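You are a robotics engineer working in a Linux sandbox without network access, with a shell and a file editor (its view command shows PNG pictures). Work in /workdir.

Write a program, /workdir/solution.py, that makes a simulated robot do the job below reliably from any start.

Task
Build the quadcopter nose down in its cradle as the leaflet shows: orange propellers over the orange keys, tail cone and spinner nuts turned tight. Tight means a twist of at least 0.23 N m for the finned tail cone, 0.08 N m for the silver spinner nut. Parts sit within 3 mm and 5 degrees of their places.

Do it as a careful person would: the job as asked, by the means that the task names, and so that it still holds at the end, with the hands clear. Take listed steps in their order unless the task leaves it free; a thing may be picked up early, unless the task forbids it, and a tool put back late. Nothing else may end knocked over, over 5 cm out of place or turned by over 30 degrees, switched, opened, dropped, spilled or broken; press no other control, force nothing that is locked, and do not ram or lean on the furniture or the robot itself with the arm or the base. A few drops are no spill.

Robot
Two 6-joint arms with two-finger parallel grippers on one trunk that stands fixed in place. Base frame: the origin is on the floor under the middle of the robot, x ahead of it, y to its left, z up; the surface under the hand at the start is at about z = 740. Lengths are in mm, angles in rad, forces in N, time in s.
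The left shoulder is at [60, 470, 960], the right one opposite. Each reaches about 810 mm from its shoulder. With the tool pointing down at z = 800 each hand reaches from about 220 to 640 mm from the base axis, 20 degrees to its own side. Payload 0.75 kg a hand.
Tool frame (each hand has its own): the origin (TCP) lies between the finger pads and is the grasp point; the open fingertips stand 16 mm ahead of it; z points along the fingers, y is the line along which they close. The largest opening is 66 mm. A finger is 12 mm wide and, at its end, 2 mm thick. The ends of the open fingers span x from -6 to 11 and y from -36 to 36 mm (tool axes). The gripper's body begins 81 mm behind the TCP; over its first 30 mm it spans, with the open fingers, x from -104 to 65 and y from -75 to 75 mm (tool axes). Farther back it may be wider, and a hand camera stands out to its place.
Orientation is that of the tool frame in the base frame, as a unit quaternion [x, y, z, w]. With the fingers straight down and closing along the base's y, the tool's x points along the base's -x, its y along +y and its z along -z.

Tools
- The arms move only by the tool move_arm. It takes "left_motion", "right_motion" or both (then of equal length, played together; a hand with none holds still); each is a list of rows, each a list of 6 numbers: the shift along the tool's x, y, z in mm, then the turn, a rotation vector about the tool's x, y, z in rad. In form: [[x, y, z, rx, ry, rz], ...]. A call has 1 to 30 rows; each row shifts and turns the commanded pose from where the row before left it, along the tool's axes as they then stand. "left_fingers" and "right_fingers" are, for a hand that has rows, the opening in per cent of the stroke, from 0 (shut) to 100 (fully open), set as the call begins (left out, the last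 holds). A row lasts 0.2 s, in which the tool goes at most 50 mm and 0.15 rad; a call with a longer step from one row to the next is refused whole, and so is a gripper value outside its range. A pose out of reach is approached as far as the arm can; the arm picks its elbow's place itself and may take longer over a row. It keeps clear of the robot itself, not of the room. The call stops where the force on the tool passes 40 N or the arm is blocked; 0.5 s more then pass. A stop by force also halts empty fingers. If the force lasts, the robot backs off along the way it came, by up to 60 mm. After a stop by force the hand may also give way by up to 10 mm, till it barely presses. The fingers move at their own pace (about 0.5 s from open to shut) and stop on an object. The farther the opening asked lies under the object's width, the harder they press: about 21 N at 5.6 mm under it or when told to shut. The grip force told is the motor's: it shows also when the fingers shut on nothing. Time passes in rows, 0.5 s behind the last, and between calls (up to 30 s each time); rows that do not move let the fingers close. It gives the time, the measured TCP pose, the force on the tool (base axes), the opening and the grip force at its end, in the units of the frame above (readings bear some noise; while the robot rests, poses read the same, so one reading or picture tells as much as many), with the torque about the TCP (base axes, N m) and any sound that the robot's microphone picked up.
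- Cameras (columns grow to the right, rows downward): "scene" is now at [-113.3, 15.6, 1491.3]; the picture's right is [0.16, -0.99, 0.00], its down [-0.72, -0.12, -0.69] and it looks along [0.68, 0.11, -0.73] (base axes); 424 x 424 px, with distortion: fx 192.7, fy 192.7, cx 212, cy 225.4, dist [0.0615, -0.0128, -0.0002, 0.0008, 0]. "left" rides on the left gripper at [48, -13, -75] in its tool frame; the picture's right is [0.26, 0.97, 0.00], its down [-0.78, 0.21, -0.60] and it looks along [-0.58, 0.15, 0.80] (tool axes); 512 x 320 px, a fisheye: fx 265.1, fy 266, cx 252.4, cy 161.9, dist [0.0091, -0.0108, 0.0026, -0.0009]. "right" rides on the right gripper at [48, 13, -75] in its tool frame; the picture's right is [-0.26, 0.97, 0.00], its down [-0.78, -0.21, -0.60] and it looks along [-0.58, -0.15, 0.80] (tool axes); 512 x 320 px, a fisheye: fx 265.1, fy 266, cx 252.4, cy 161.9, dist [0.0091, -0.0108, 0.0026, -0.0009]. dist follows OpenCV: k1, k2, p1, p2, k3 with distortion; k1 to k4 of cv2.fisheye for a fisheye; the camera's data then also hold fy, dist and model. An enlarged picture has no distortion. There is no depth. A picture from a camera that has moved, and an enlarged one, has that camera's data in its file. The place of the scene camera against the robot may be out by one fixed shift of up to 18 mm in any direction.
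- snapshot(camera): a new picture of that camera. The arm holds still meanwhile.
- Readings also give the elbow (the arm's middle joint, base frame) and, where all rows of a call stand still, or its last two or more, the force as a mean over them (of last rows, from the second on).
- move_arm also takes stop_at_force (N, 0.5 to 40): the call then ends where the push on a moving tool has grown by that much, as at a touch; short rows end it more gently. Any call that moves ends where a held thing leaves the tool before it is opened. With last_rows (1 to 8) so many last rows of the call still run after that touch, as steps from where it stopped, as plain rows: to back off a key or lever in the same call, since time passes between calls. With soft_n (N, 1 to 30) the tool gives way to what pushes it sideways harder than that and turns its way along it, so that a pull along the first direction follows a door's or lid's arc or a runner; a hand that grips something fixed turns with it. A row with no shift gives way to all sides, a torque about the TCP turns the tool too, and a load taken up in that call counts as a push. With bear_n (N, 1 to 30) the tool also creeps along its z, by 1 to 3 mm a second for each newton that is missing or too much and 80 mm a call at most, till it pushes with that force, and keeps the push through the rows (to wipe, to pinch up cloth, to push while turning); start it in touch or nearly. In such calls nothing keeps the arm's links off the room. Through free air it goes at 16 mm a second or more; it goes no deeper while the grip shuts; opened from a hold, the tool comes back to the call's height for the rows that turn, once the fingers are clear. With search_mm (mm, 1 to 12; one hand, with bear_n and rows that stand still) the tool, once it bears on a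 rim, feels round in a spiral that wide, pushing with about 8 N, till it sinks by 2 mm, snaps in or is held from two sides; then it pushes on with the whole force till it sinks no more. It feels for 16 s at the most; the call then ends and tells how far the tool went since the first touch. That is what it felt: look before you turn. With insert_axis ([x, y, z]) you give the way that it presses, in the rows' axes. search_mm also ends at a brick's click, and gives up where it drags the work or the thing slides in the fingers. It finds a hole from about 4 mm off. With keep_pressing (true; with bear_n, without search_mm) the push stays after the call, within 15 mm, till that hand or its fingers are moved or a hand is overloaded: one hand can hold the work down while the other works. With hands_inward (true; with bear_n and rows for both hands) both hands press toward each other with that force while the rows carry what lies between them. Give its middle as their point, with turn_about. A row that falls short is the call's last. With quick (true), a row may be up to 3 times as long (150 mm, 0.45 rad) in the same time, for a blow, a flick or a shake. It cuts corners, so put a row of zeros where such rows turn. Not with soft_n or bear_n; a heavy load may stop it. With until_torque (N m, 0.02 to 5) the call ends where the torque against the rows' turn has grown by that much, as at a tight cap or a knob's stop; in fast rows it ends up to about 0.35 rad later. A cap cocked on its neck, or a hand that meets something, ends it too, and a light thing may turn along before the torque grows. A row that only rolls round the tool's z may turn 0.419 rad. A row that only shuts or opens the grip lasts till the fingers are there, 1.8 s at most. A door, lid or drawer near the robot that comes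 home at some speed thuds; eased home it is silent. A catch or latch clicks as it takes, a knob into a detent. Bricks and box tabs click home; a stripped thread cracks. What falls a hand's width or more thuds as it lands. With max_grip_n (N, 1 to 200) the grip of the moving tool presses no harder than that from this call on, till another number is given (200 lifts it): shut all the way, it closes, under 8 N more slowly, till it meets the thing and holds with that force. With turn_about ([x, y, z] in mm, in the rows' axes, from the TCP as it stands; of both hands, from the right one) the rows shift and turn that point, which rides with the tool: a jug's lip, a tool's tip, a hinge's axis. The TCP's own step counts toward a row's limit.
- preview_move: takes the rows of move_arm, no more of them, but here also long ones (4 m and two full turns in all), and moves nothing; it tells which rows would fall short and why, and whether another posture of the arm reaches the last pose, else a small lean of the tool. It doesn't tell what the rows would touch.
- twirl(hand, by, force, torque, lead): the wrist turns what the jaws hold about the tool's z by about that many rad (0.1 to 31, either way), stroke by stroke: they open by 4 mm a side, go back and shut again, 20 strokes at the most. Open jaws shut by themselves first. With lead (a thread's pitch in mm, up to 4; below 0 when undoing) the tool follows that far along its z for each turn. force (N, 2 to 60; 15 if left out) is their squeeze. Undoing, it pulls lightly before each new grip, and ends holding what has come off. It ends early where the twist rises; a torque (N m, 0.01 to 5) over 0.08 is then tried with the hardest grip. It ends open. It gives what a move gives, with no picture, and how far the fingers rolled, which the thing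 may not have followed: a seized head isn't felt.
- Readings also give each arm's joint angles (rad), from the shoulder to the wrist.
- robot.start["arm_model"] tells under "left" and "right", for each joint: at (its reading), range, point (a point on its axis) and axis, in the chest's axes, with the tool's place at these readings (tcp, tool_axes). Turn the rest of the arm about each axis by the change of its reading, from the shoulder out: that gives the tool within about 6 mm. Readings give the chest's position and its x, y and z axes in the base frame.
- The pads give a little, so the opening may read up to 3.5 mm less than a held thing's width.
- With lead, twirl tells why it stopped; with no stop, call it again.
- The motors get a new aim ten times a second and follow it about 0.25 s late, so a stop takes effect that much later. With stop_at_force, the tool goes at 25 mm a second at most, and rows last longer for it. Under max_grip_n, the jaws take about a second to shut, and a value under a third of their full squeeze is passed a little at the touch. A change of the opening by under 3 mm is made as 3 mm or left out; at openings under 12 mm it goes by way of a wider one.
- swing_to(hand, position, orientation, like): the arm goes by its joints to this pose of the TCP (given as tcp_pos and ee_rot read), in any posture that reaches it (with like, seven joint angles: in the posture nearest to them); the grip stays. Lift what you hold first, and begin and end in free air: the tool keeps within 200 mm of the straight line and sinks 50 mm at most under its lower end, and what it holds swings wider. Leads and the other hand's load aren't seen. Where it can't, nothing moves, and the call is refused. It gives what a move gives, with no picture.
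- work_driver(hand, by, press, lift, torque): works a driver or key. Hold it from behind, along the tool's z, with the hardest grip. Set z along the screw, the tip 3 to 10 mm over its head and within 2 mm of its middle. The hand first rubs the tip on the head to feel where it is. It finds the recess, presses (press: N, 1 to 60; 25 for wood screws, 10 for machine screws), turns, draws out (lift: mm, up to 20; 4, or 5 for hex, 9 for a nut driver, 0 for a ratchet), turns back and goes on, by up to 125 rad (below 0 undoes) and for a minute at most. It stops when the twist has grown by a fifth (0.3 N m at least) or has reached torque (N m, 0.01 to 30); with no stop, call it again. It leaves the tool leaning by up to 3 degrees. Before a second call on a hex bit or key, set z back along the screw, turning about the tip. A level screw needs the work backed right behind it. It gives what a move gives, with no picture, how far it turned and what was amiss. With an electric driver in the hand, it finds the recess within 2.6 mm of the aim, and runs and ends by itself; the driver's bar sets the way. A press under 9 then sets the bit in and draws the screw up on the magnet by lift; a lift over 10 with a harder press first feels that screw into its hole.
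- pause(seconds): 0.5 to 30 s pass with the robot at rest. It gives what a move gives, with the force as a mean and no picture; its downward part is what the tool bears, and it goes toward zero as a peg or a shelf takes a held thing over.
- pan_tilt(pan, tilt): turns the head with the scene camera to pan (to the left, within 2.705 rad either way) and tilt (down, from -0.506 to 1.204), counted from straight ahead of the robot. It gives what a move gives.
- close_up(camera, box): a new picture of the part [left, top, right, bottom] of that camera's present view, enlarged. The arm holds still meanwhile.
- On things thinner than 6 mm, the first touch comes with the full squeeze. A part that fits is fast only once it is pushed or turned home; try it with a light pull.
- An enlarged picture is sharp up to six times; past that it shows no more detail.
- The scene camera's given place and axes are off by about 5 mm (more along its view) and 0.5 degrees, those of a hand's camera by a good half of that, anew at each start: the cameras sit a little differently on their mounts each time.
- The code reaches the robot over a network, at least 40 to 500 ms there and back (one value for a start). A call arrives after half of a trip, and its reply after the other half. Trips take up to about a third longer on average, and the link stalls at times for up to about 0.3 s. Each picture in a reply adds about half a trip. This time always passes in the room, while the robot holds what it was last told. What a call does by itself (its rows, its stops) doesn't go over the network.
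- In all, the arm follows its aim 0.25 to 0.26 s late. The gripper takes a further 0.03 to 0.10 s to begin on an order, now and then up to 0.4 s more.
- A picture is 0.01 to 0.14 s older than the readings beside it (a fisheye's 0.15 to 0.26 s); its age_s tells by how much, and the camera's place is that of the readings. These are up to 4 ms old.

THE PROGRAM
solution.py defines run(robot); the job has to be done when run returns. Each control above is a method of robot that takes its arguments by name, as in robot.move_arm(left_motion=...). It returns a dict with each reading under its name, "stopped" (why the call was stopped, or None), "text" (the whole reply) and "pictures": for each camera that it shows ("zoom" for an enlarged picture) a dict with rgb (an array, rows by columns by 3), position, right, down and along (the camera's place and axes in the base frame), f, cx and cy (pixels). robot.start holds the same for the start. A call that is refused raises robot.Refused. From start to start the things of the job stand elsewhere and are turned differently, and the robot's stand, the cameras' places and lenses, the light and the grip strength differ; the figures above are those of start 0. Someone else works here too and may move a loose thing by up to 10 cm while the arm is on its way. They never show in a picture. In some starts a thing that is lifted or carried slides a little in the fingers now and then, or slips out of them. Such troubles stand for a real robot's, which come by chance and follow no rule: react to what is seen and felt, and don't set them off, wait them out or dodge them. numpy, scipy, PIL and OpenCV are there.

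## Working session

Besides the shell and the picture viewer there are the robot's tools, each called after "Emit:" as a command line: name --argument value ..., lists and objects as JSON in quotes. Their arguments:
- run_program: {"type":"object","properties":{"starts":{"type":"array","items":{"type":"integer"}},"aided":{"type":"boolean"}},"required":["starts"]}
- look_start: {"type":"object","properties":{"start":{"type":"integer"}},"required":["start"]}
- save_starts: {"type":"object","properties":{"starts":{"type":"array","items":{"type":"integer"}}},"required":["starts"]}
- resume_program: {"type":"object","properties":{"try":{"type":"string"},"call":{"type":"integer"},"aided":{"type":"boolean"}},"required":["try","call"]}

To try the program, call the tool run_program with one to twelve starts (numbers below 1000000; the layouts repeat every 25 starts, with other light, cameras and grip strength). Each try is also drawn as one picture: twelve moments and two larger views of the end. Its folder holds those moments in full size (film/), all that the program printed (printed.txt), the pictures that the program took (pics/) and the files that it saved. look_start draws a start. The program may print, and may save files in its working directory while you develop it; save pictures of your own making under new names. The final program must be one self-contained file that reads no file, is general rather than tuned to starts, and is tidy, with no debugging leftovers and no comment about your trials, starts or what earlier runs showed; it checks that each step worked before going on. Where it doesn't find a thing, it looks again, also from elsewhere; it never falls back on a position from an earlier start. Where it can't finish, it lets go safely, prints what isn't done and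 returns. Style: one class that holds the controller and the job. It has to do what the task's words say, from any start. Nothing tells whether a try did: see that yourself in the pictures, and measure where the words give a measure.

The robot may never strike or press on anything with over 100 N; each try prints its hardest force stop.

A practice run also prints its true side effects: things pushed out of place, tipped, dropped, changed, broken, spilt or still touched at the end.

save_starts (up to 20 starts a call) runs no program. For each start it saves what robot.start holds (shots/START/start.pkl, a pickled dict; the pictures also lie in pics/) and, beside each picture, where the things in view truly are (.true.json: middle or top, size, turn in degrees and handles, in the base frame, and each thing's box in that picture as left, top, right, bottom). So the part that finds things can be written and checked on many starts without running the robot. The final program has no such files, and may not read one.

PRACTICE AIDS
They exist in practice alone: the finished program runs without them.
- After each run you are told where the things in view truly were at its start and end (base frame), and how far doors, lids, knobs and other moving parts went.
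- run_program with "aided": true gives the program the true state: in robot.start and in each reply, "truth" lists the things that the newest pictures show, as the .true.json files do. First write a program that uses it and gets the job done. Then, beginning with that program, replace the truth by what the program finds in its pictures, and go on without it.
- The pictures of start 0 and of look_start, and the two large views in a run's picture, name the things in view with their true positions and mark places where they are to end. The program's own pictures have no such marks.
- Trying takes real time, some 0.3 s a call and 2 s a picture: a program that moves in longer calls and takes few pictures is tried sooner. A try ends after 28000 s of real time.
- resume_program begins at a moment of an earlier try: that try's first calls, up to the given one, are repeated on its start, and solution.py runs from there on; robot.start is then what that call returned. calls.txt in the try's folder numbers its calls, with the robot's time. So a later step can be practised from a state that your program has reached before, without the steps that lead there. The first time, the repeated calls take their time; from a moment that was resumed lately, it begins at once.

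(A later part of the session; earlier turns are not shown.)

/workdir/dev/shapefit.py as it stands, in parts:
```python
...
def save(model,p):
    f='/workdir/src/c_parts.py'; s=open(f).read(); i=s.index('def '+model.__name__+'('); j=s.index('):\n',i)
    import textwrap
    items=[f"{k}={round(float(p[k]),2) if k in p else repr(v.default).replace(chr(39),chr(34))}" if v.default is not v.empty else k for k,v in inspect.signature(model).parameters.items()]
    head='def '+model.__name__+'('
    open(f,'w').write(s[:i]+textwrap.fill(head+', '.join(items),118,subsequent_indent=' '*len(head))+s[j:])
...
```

View /workdir/v/inside.png

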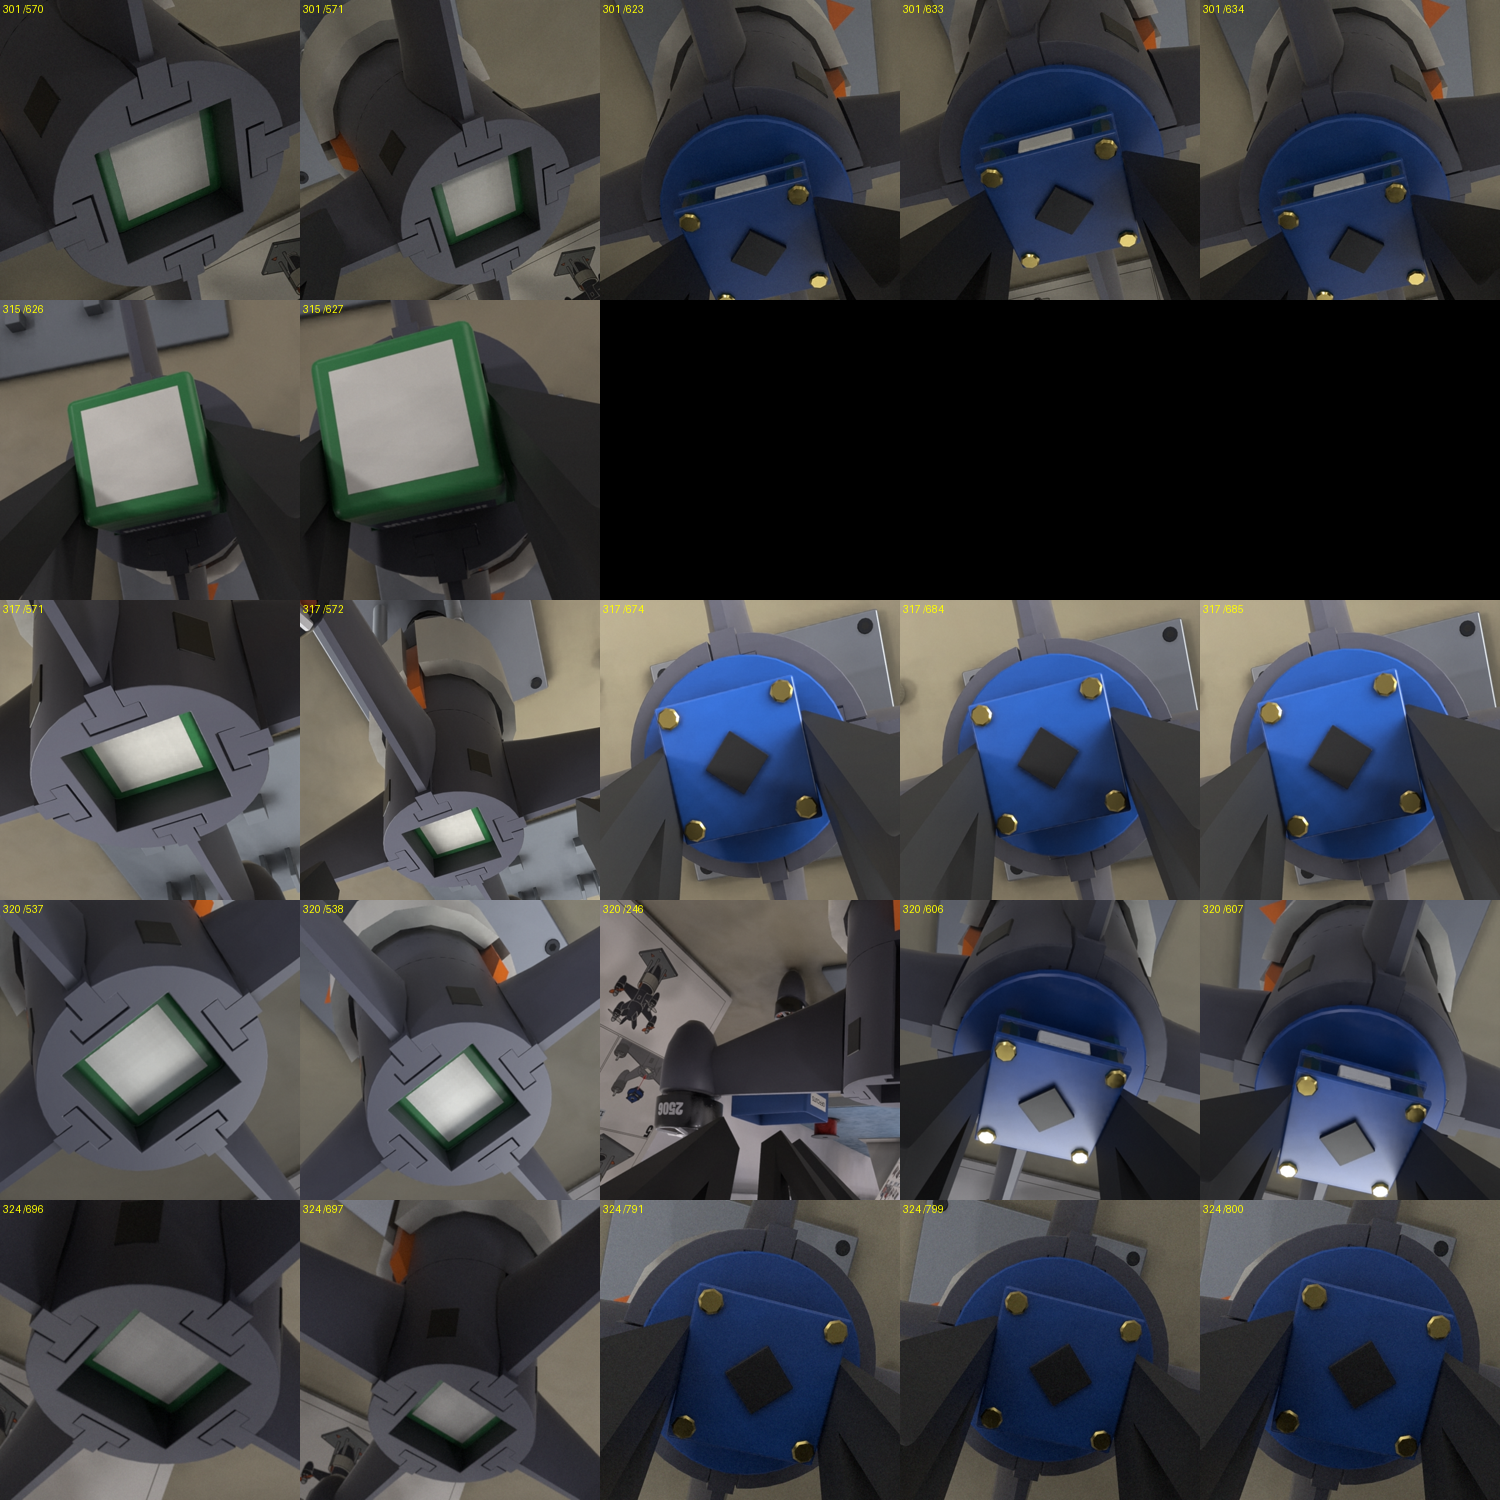

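```bash
cd /workdir; sed -n 1035,1075p runs/062_start317/calls.txt | tr '\n' ';'; cat > /tmp/m2.py <<'E'
import glob,re
from PIL import Image, ImageDraw
def pics(n,a,b): return [f for f in sorted(glob.glob(f'runs/062_start{n}/pics/*.png'),key=lambda f:int(re.findall(r'pics/(\d+)_',f)[0])) if a<=int(re.findall(r'pics/(\d+)_',f)[0])<=b]
A=pics(315,685,765); A=A[::max(1,len(A)//12)][:12]
B=pics(317,1030,1125); print([f[-13:-9] for f in B]); B=B[:24]
W=Image.new('RGB',(1560,1560))
for k,f in enumerate(A+[None]*(12-len(A))+B):
    if f: im=Image.open(f).convert('RGB').resize((260,260)); ImageDraw.Draw(im).text((3,3),f[14:17]+' '+f.split('/')[-1][:-4],fill='yellow'); W.paste(im,(260*(k%6),260*(k//6)))
W.save('v/m2.png')
E
python3 /tmp/m2.py
```

```text
1035 1306.3 s move_arm;1036 1307.4 s move_arm;1037 1308.5 s move_arm;1038 1309.5 s move_arm;1039 1310.5 s move_arm;1040 1311.4 s move_arm;1041 1311.7 s close_up;1042 1312.2 s close_up;1043 1312.7 s close_up;1044 1313.2 s close_up;1045 1313.7 s close_up;1046 1314.0 s close_up;1047 1318.1 s move_arm;1048 1319.6 s move_arm;1049 1320.5 s move_arm;1050 1321.6 s move_arm;1051 1323.3 s move_arm;1052 1324.8 s move_arm;1053 1325.7 s swing_to;1054 1326.8 s move_arm;1055 1328.5 s move_arm;1056 1329.5 s swing_to;1057 1331.5 s move_arm;1058 1332.5 s swing_to;1059 1333.5 s move_arm;1060 1335.3 s move_arm;1061 1336.3 s swing_to;1062 1338.1 s move_arm;1063 1339.0 s swing_to;1064 1340.1 s move_arm;1065 1341.8 s move_arm;1066 1343.7 s move_arm;1067 1347.9 s move_arm;1068 1348.1 s close_up;1069 1348.5 s close_up;1070 1348.8 s close_up;1071 1353.5 s move_arm;1072 1353.7 s close_up;1073 1354.3 s close_up;1074 1359.0 s move_arm;1075 1359.2 s close_up;['1032', '1033', '1034', '1035', '1036', '1041', '1042', '1043', '1044', '1045', '1050', '1051', '1054',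 '1057', '1059', '1066', '1068', '1069', '1070', '1071', '1072', '1073', '1074', '1076', '1077', '1079', '1080', '1081', '1082', '1083', '1084', '1094', '1095', '1096', '1097', '1098', '1099', '1122', '1123', '1124']
```

View /workdir/v/m2.png

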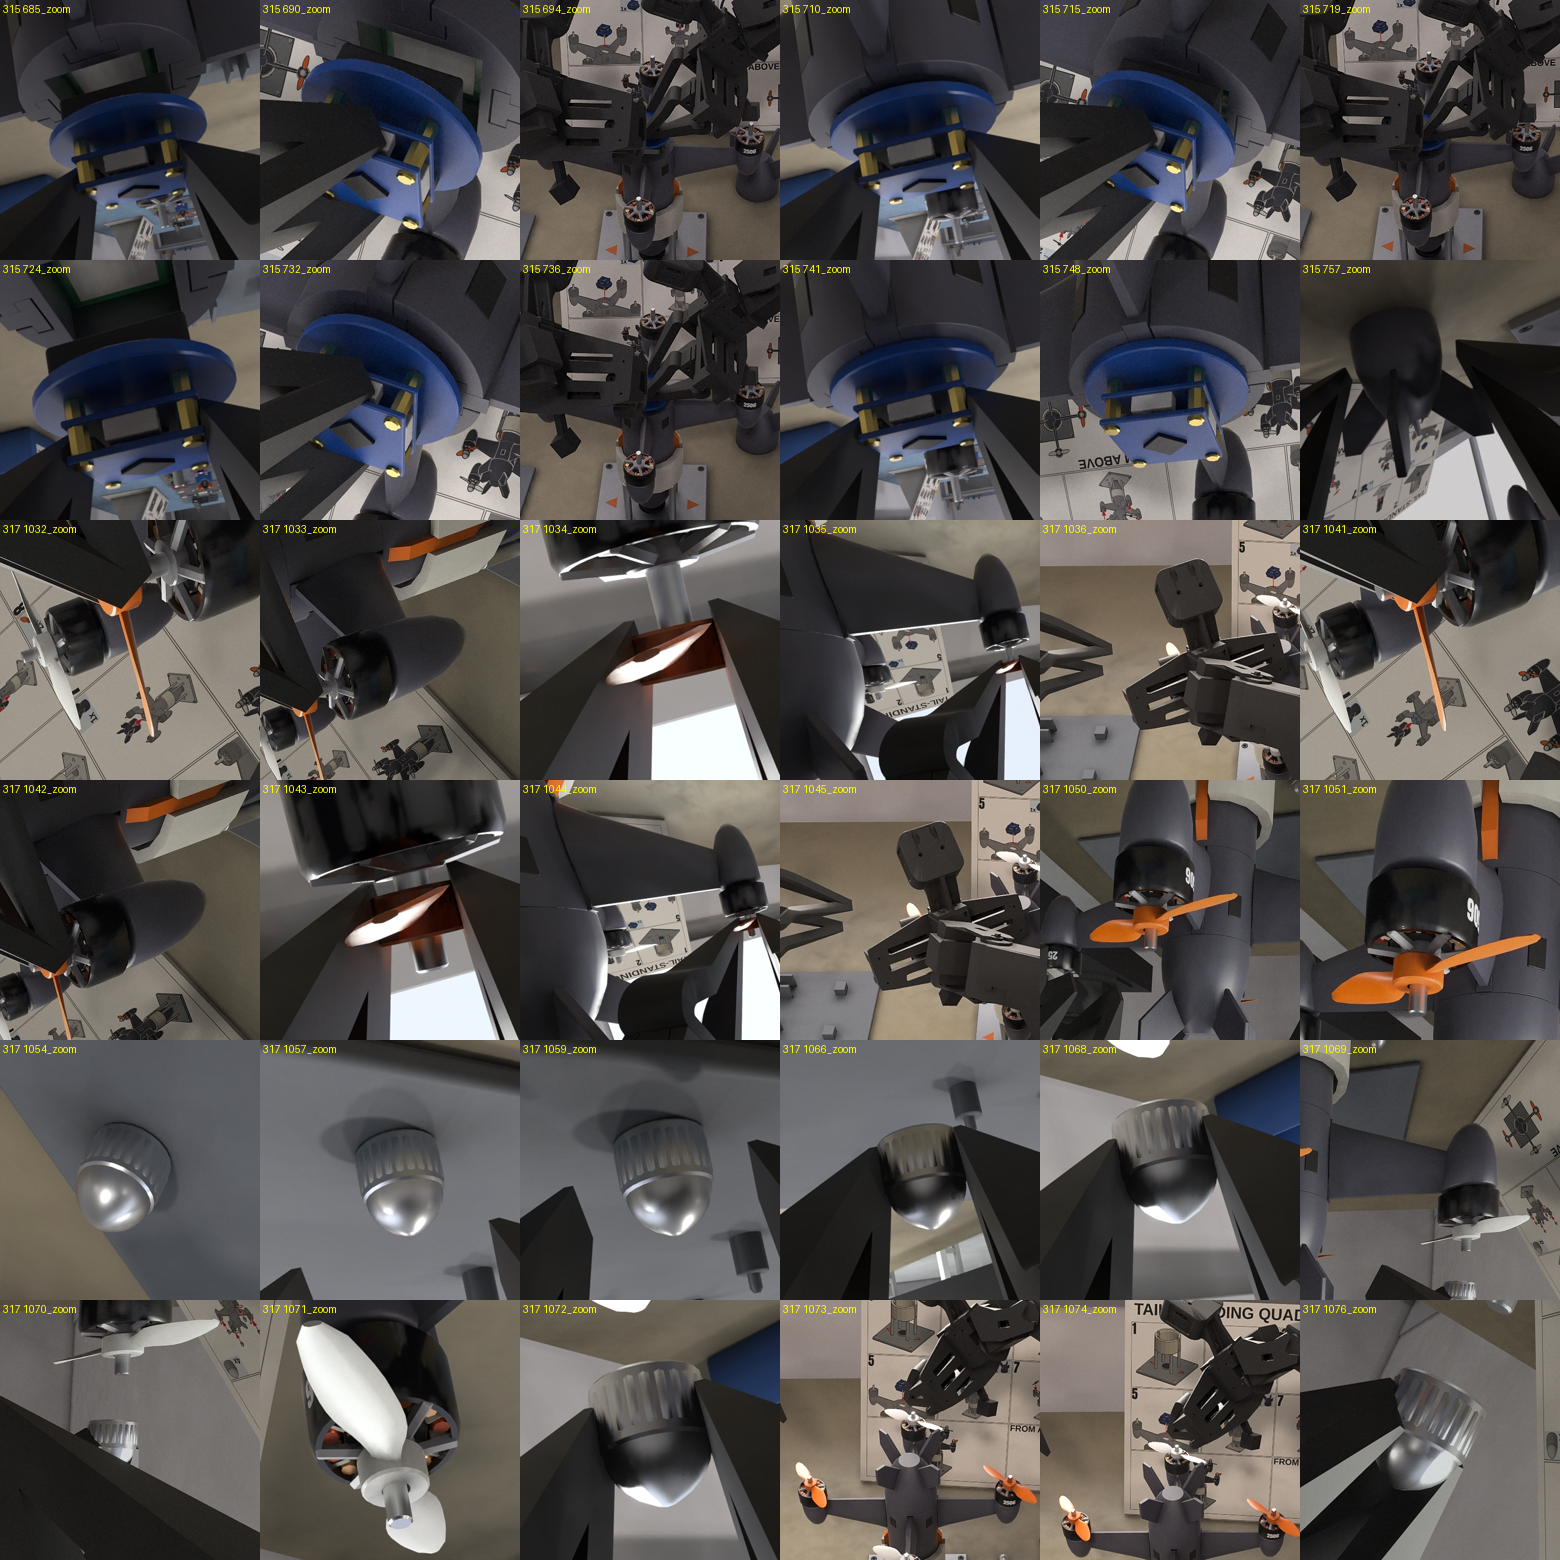

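```bash
cd /workdir; cat > /tmp/m3.py <<'E'
import glob,re,sys
from PIL import Image, ImageDraw
def mapped(n):
    fs=sorted(glob.glob(f'runs/062_start{n}/pics/*_zoom.png'),key=lambda f:int(re.findall(r'pics/(\d+)_',f)[0]))
    cs=[l.split() for l in open(f'runs/062_start{n}/calls.txt') if 'close_up' in l]
    print(n,len(fs),len(cs)); return [(int(c[0]),c[1],f) for c,f in zip(cs,fs)]
n,a,b=map(int,sys.argv[1:4]); L=[x for x in mapped(n) if a<=x[0]<=b][:30]
W=Image.new('RGB',(1560,260*((len(L)+5)//6)))
for k,(c,t,f) in enumerate(L):
    im=Image.open(f).convert('RGB').resize((260,260)); ImageDraw.Draw(im).text((3,3),f'{n} c{c} {t}s',fill='yellow'); W.paste(im,(260*(k%6),260*(k//6)))
W.save('v/m3.png')
E
python3 /tmp/m3.py 317 1020 1095
```

```text
317 776 776
```

View /workdir/v/m3.png

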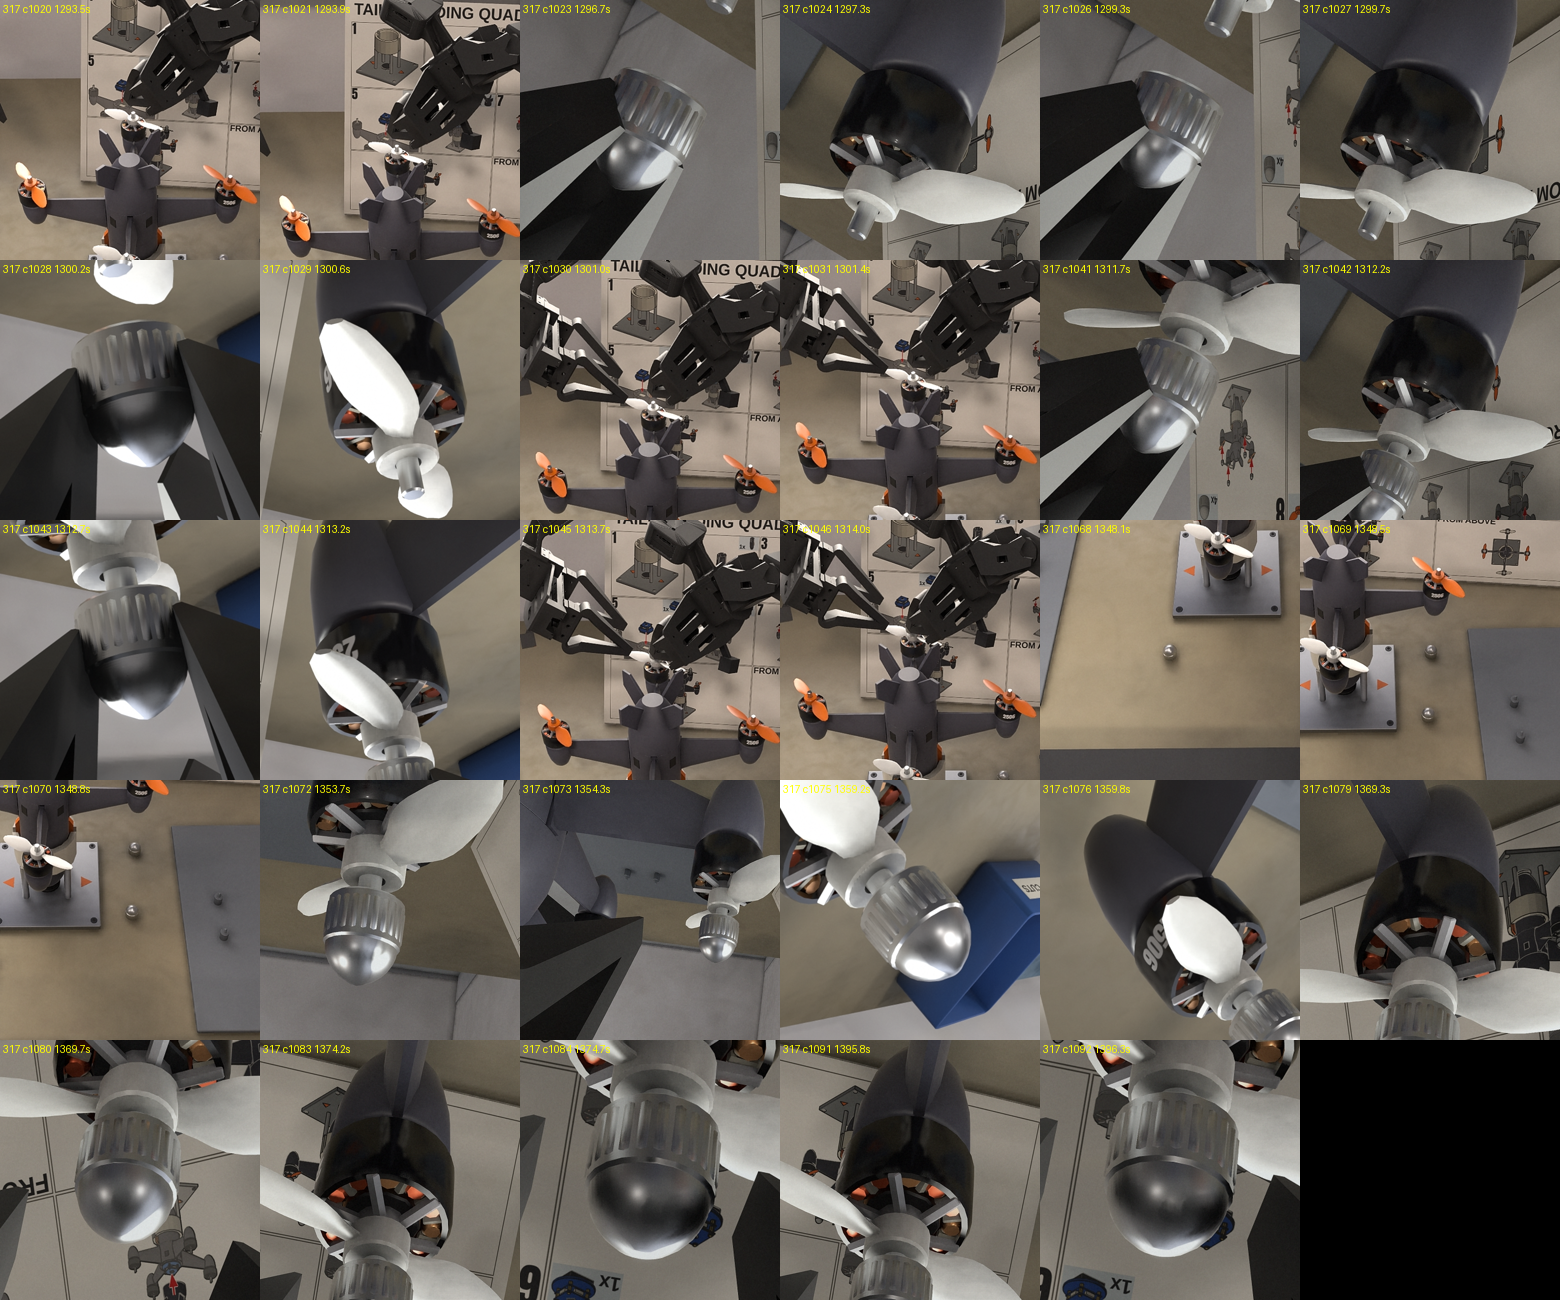

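```bash
cd /workdir; cat > /tmp/m4.py <<'E'
import glob,re,sys
from PIL import Image, ImageDraw
rows=[]
for n in (311,317,318,322,324):
    fs=sorted(glob.glob(f'runs/062_start{n}/pics/*_zoom.png'),key=lambda f:int(re.findall(r'pics/(\d+)_',f)[0]))
    C=[l.split() for l in open(f'runs/062_start{n}/calls.txt')]
    cs=[c for c in C if c[-1]=='close_up']; P=[(int(c[0]),c[1],f) for c,f in zip(cs,fs)]
    i=0
    while i<len(C):
        j=i
        while j<len(C) and C[j][-1]=='close_up': j+=1
        if j-i>=9 and float(C[i][1])>30:
            sw=[int(c[0]) for c in C[max(i-14,0):i] if c[-1]=='swing_to']
            print(n,'scan at call',C[i][0],C[i][1],'pics',j-i,'swing',sw)
            a=(sw[0] if sw else int(C[i][0])); before=[p for p in P if p[0]<a][-2:]
            after=[p for p in P if p[0]>int(C[j-1][0])][:4]
            rows.append((n,before+after))
        i=j+1
W=Image.new('RGB',(1320,max(1,(len(rows)+1)//2)*110*1))
W=Image.new('RGB',(6*200,200*len(rows)))
for r,(n,L) in enumerate(rows):
    for k,(c,t,f) in enumerate(L):
        im=Image.open(f).convert('RGB').resize((200,200)); ImageDraw.Draw(im).text((3,3),f'{n} c{c} {t}s',fill='yellow'); W.paste(im,(200*k,200*r))
W.save('v/m4.png')
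E
python3 /tmp/m4.py; echo; grep -n "^class \|^def run" solution.py; grep -n -i "trial\|debug\|earlier run\|start [0-9]\|truth\|TODO\|pickle\|sleep" solution.py; grep -c "print(" solution.py; grep -n "print(" solution.py; head -20 solution.py
```

```text
311 scan at call 977 1335.4 pics 17 swing [974]
317 scan at call 297 435.3 pics 24 swing [293]
318 scan at call 80 134.3 pics 33 swing []
318 scan at call 625 783.9 pics 26 swing [622]
322 scan at call 261 394.5 pics 23 swing [258]
322 scan at call 734 987.0 pics 18 swing []
322 scan at call 1687 2455.2 pics 11 swing [1684]
324 scan at call 898 1099.9 pics 12 swing []

1096:class Builder:
2831:def run(robot):
5
2491:                print(f"The cone is tight, at {twist:.2f} N m.")
2642:                print(f"A nut is tight, at {twist:.2f} N m." if twist else "A nut is down and turns no farther.")
2798:                print(f"Setback: {error}.")
2825:            print(f"Giving up: {error}.")
2828:        print(f"Not done: {', '.join(undone)}." if undone else "The quadcopter is built.")
"""Builds a quadcopter, nose down, in its cradle.

The parts are found and followed by fitting models of their shapes to the edges in the cameras' pictures. Each one is
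picked up, passed to the other hand if need be, and fitted under the eyes of both hands; then its seat is checked, and
the cone and the nuts are turned tight. A step that does not work out is a setback: the hands withdraw, all parts are
looked at anew, and the step is planned again.

Lengths are in mm and angles in rad, unless said otherwise; a pose is a 4 x 4 matrix.
"""
import contextlib
import functools
import itertools
from types import SimpleNamespace

import cv2
import numpy as np
from scipy.sparse.csgraph import dijkstra
from scipy.spatial import ConvexHull
from scipy.spatial.distance import cdist
from scipy.spatial.transform import Rotation
```

View /workdir/v/m4.png

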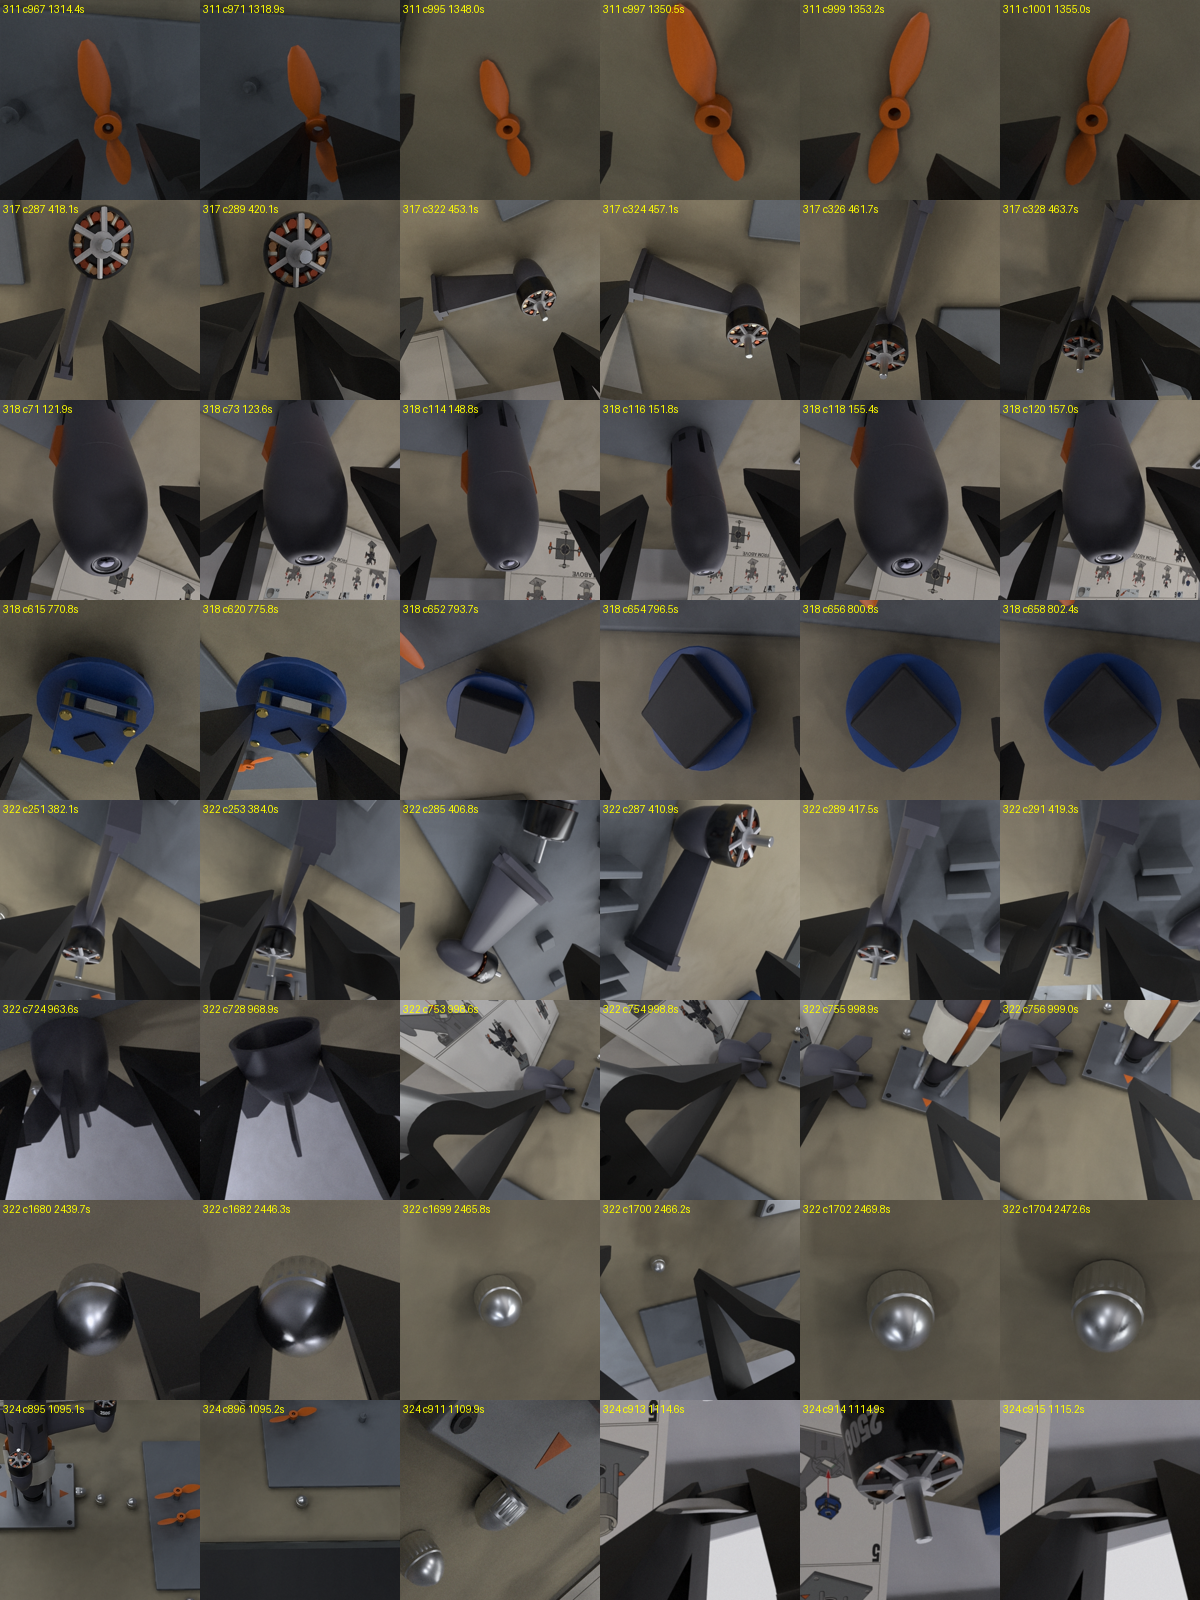

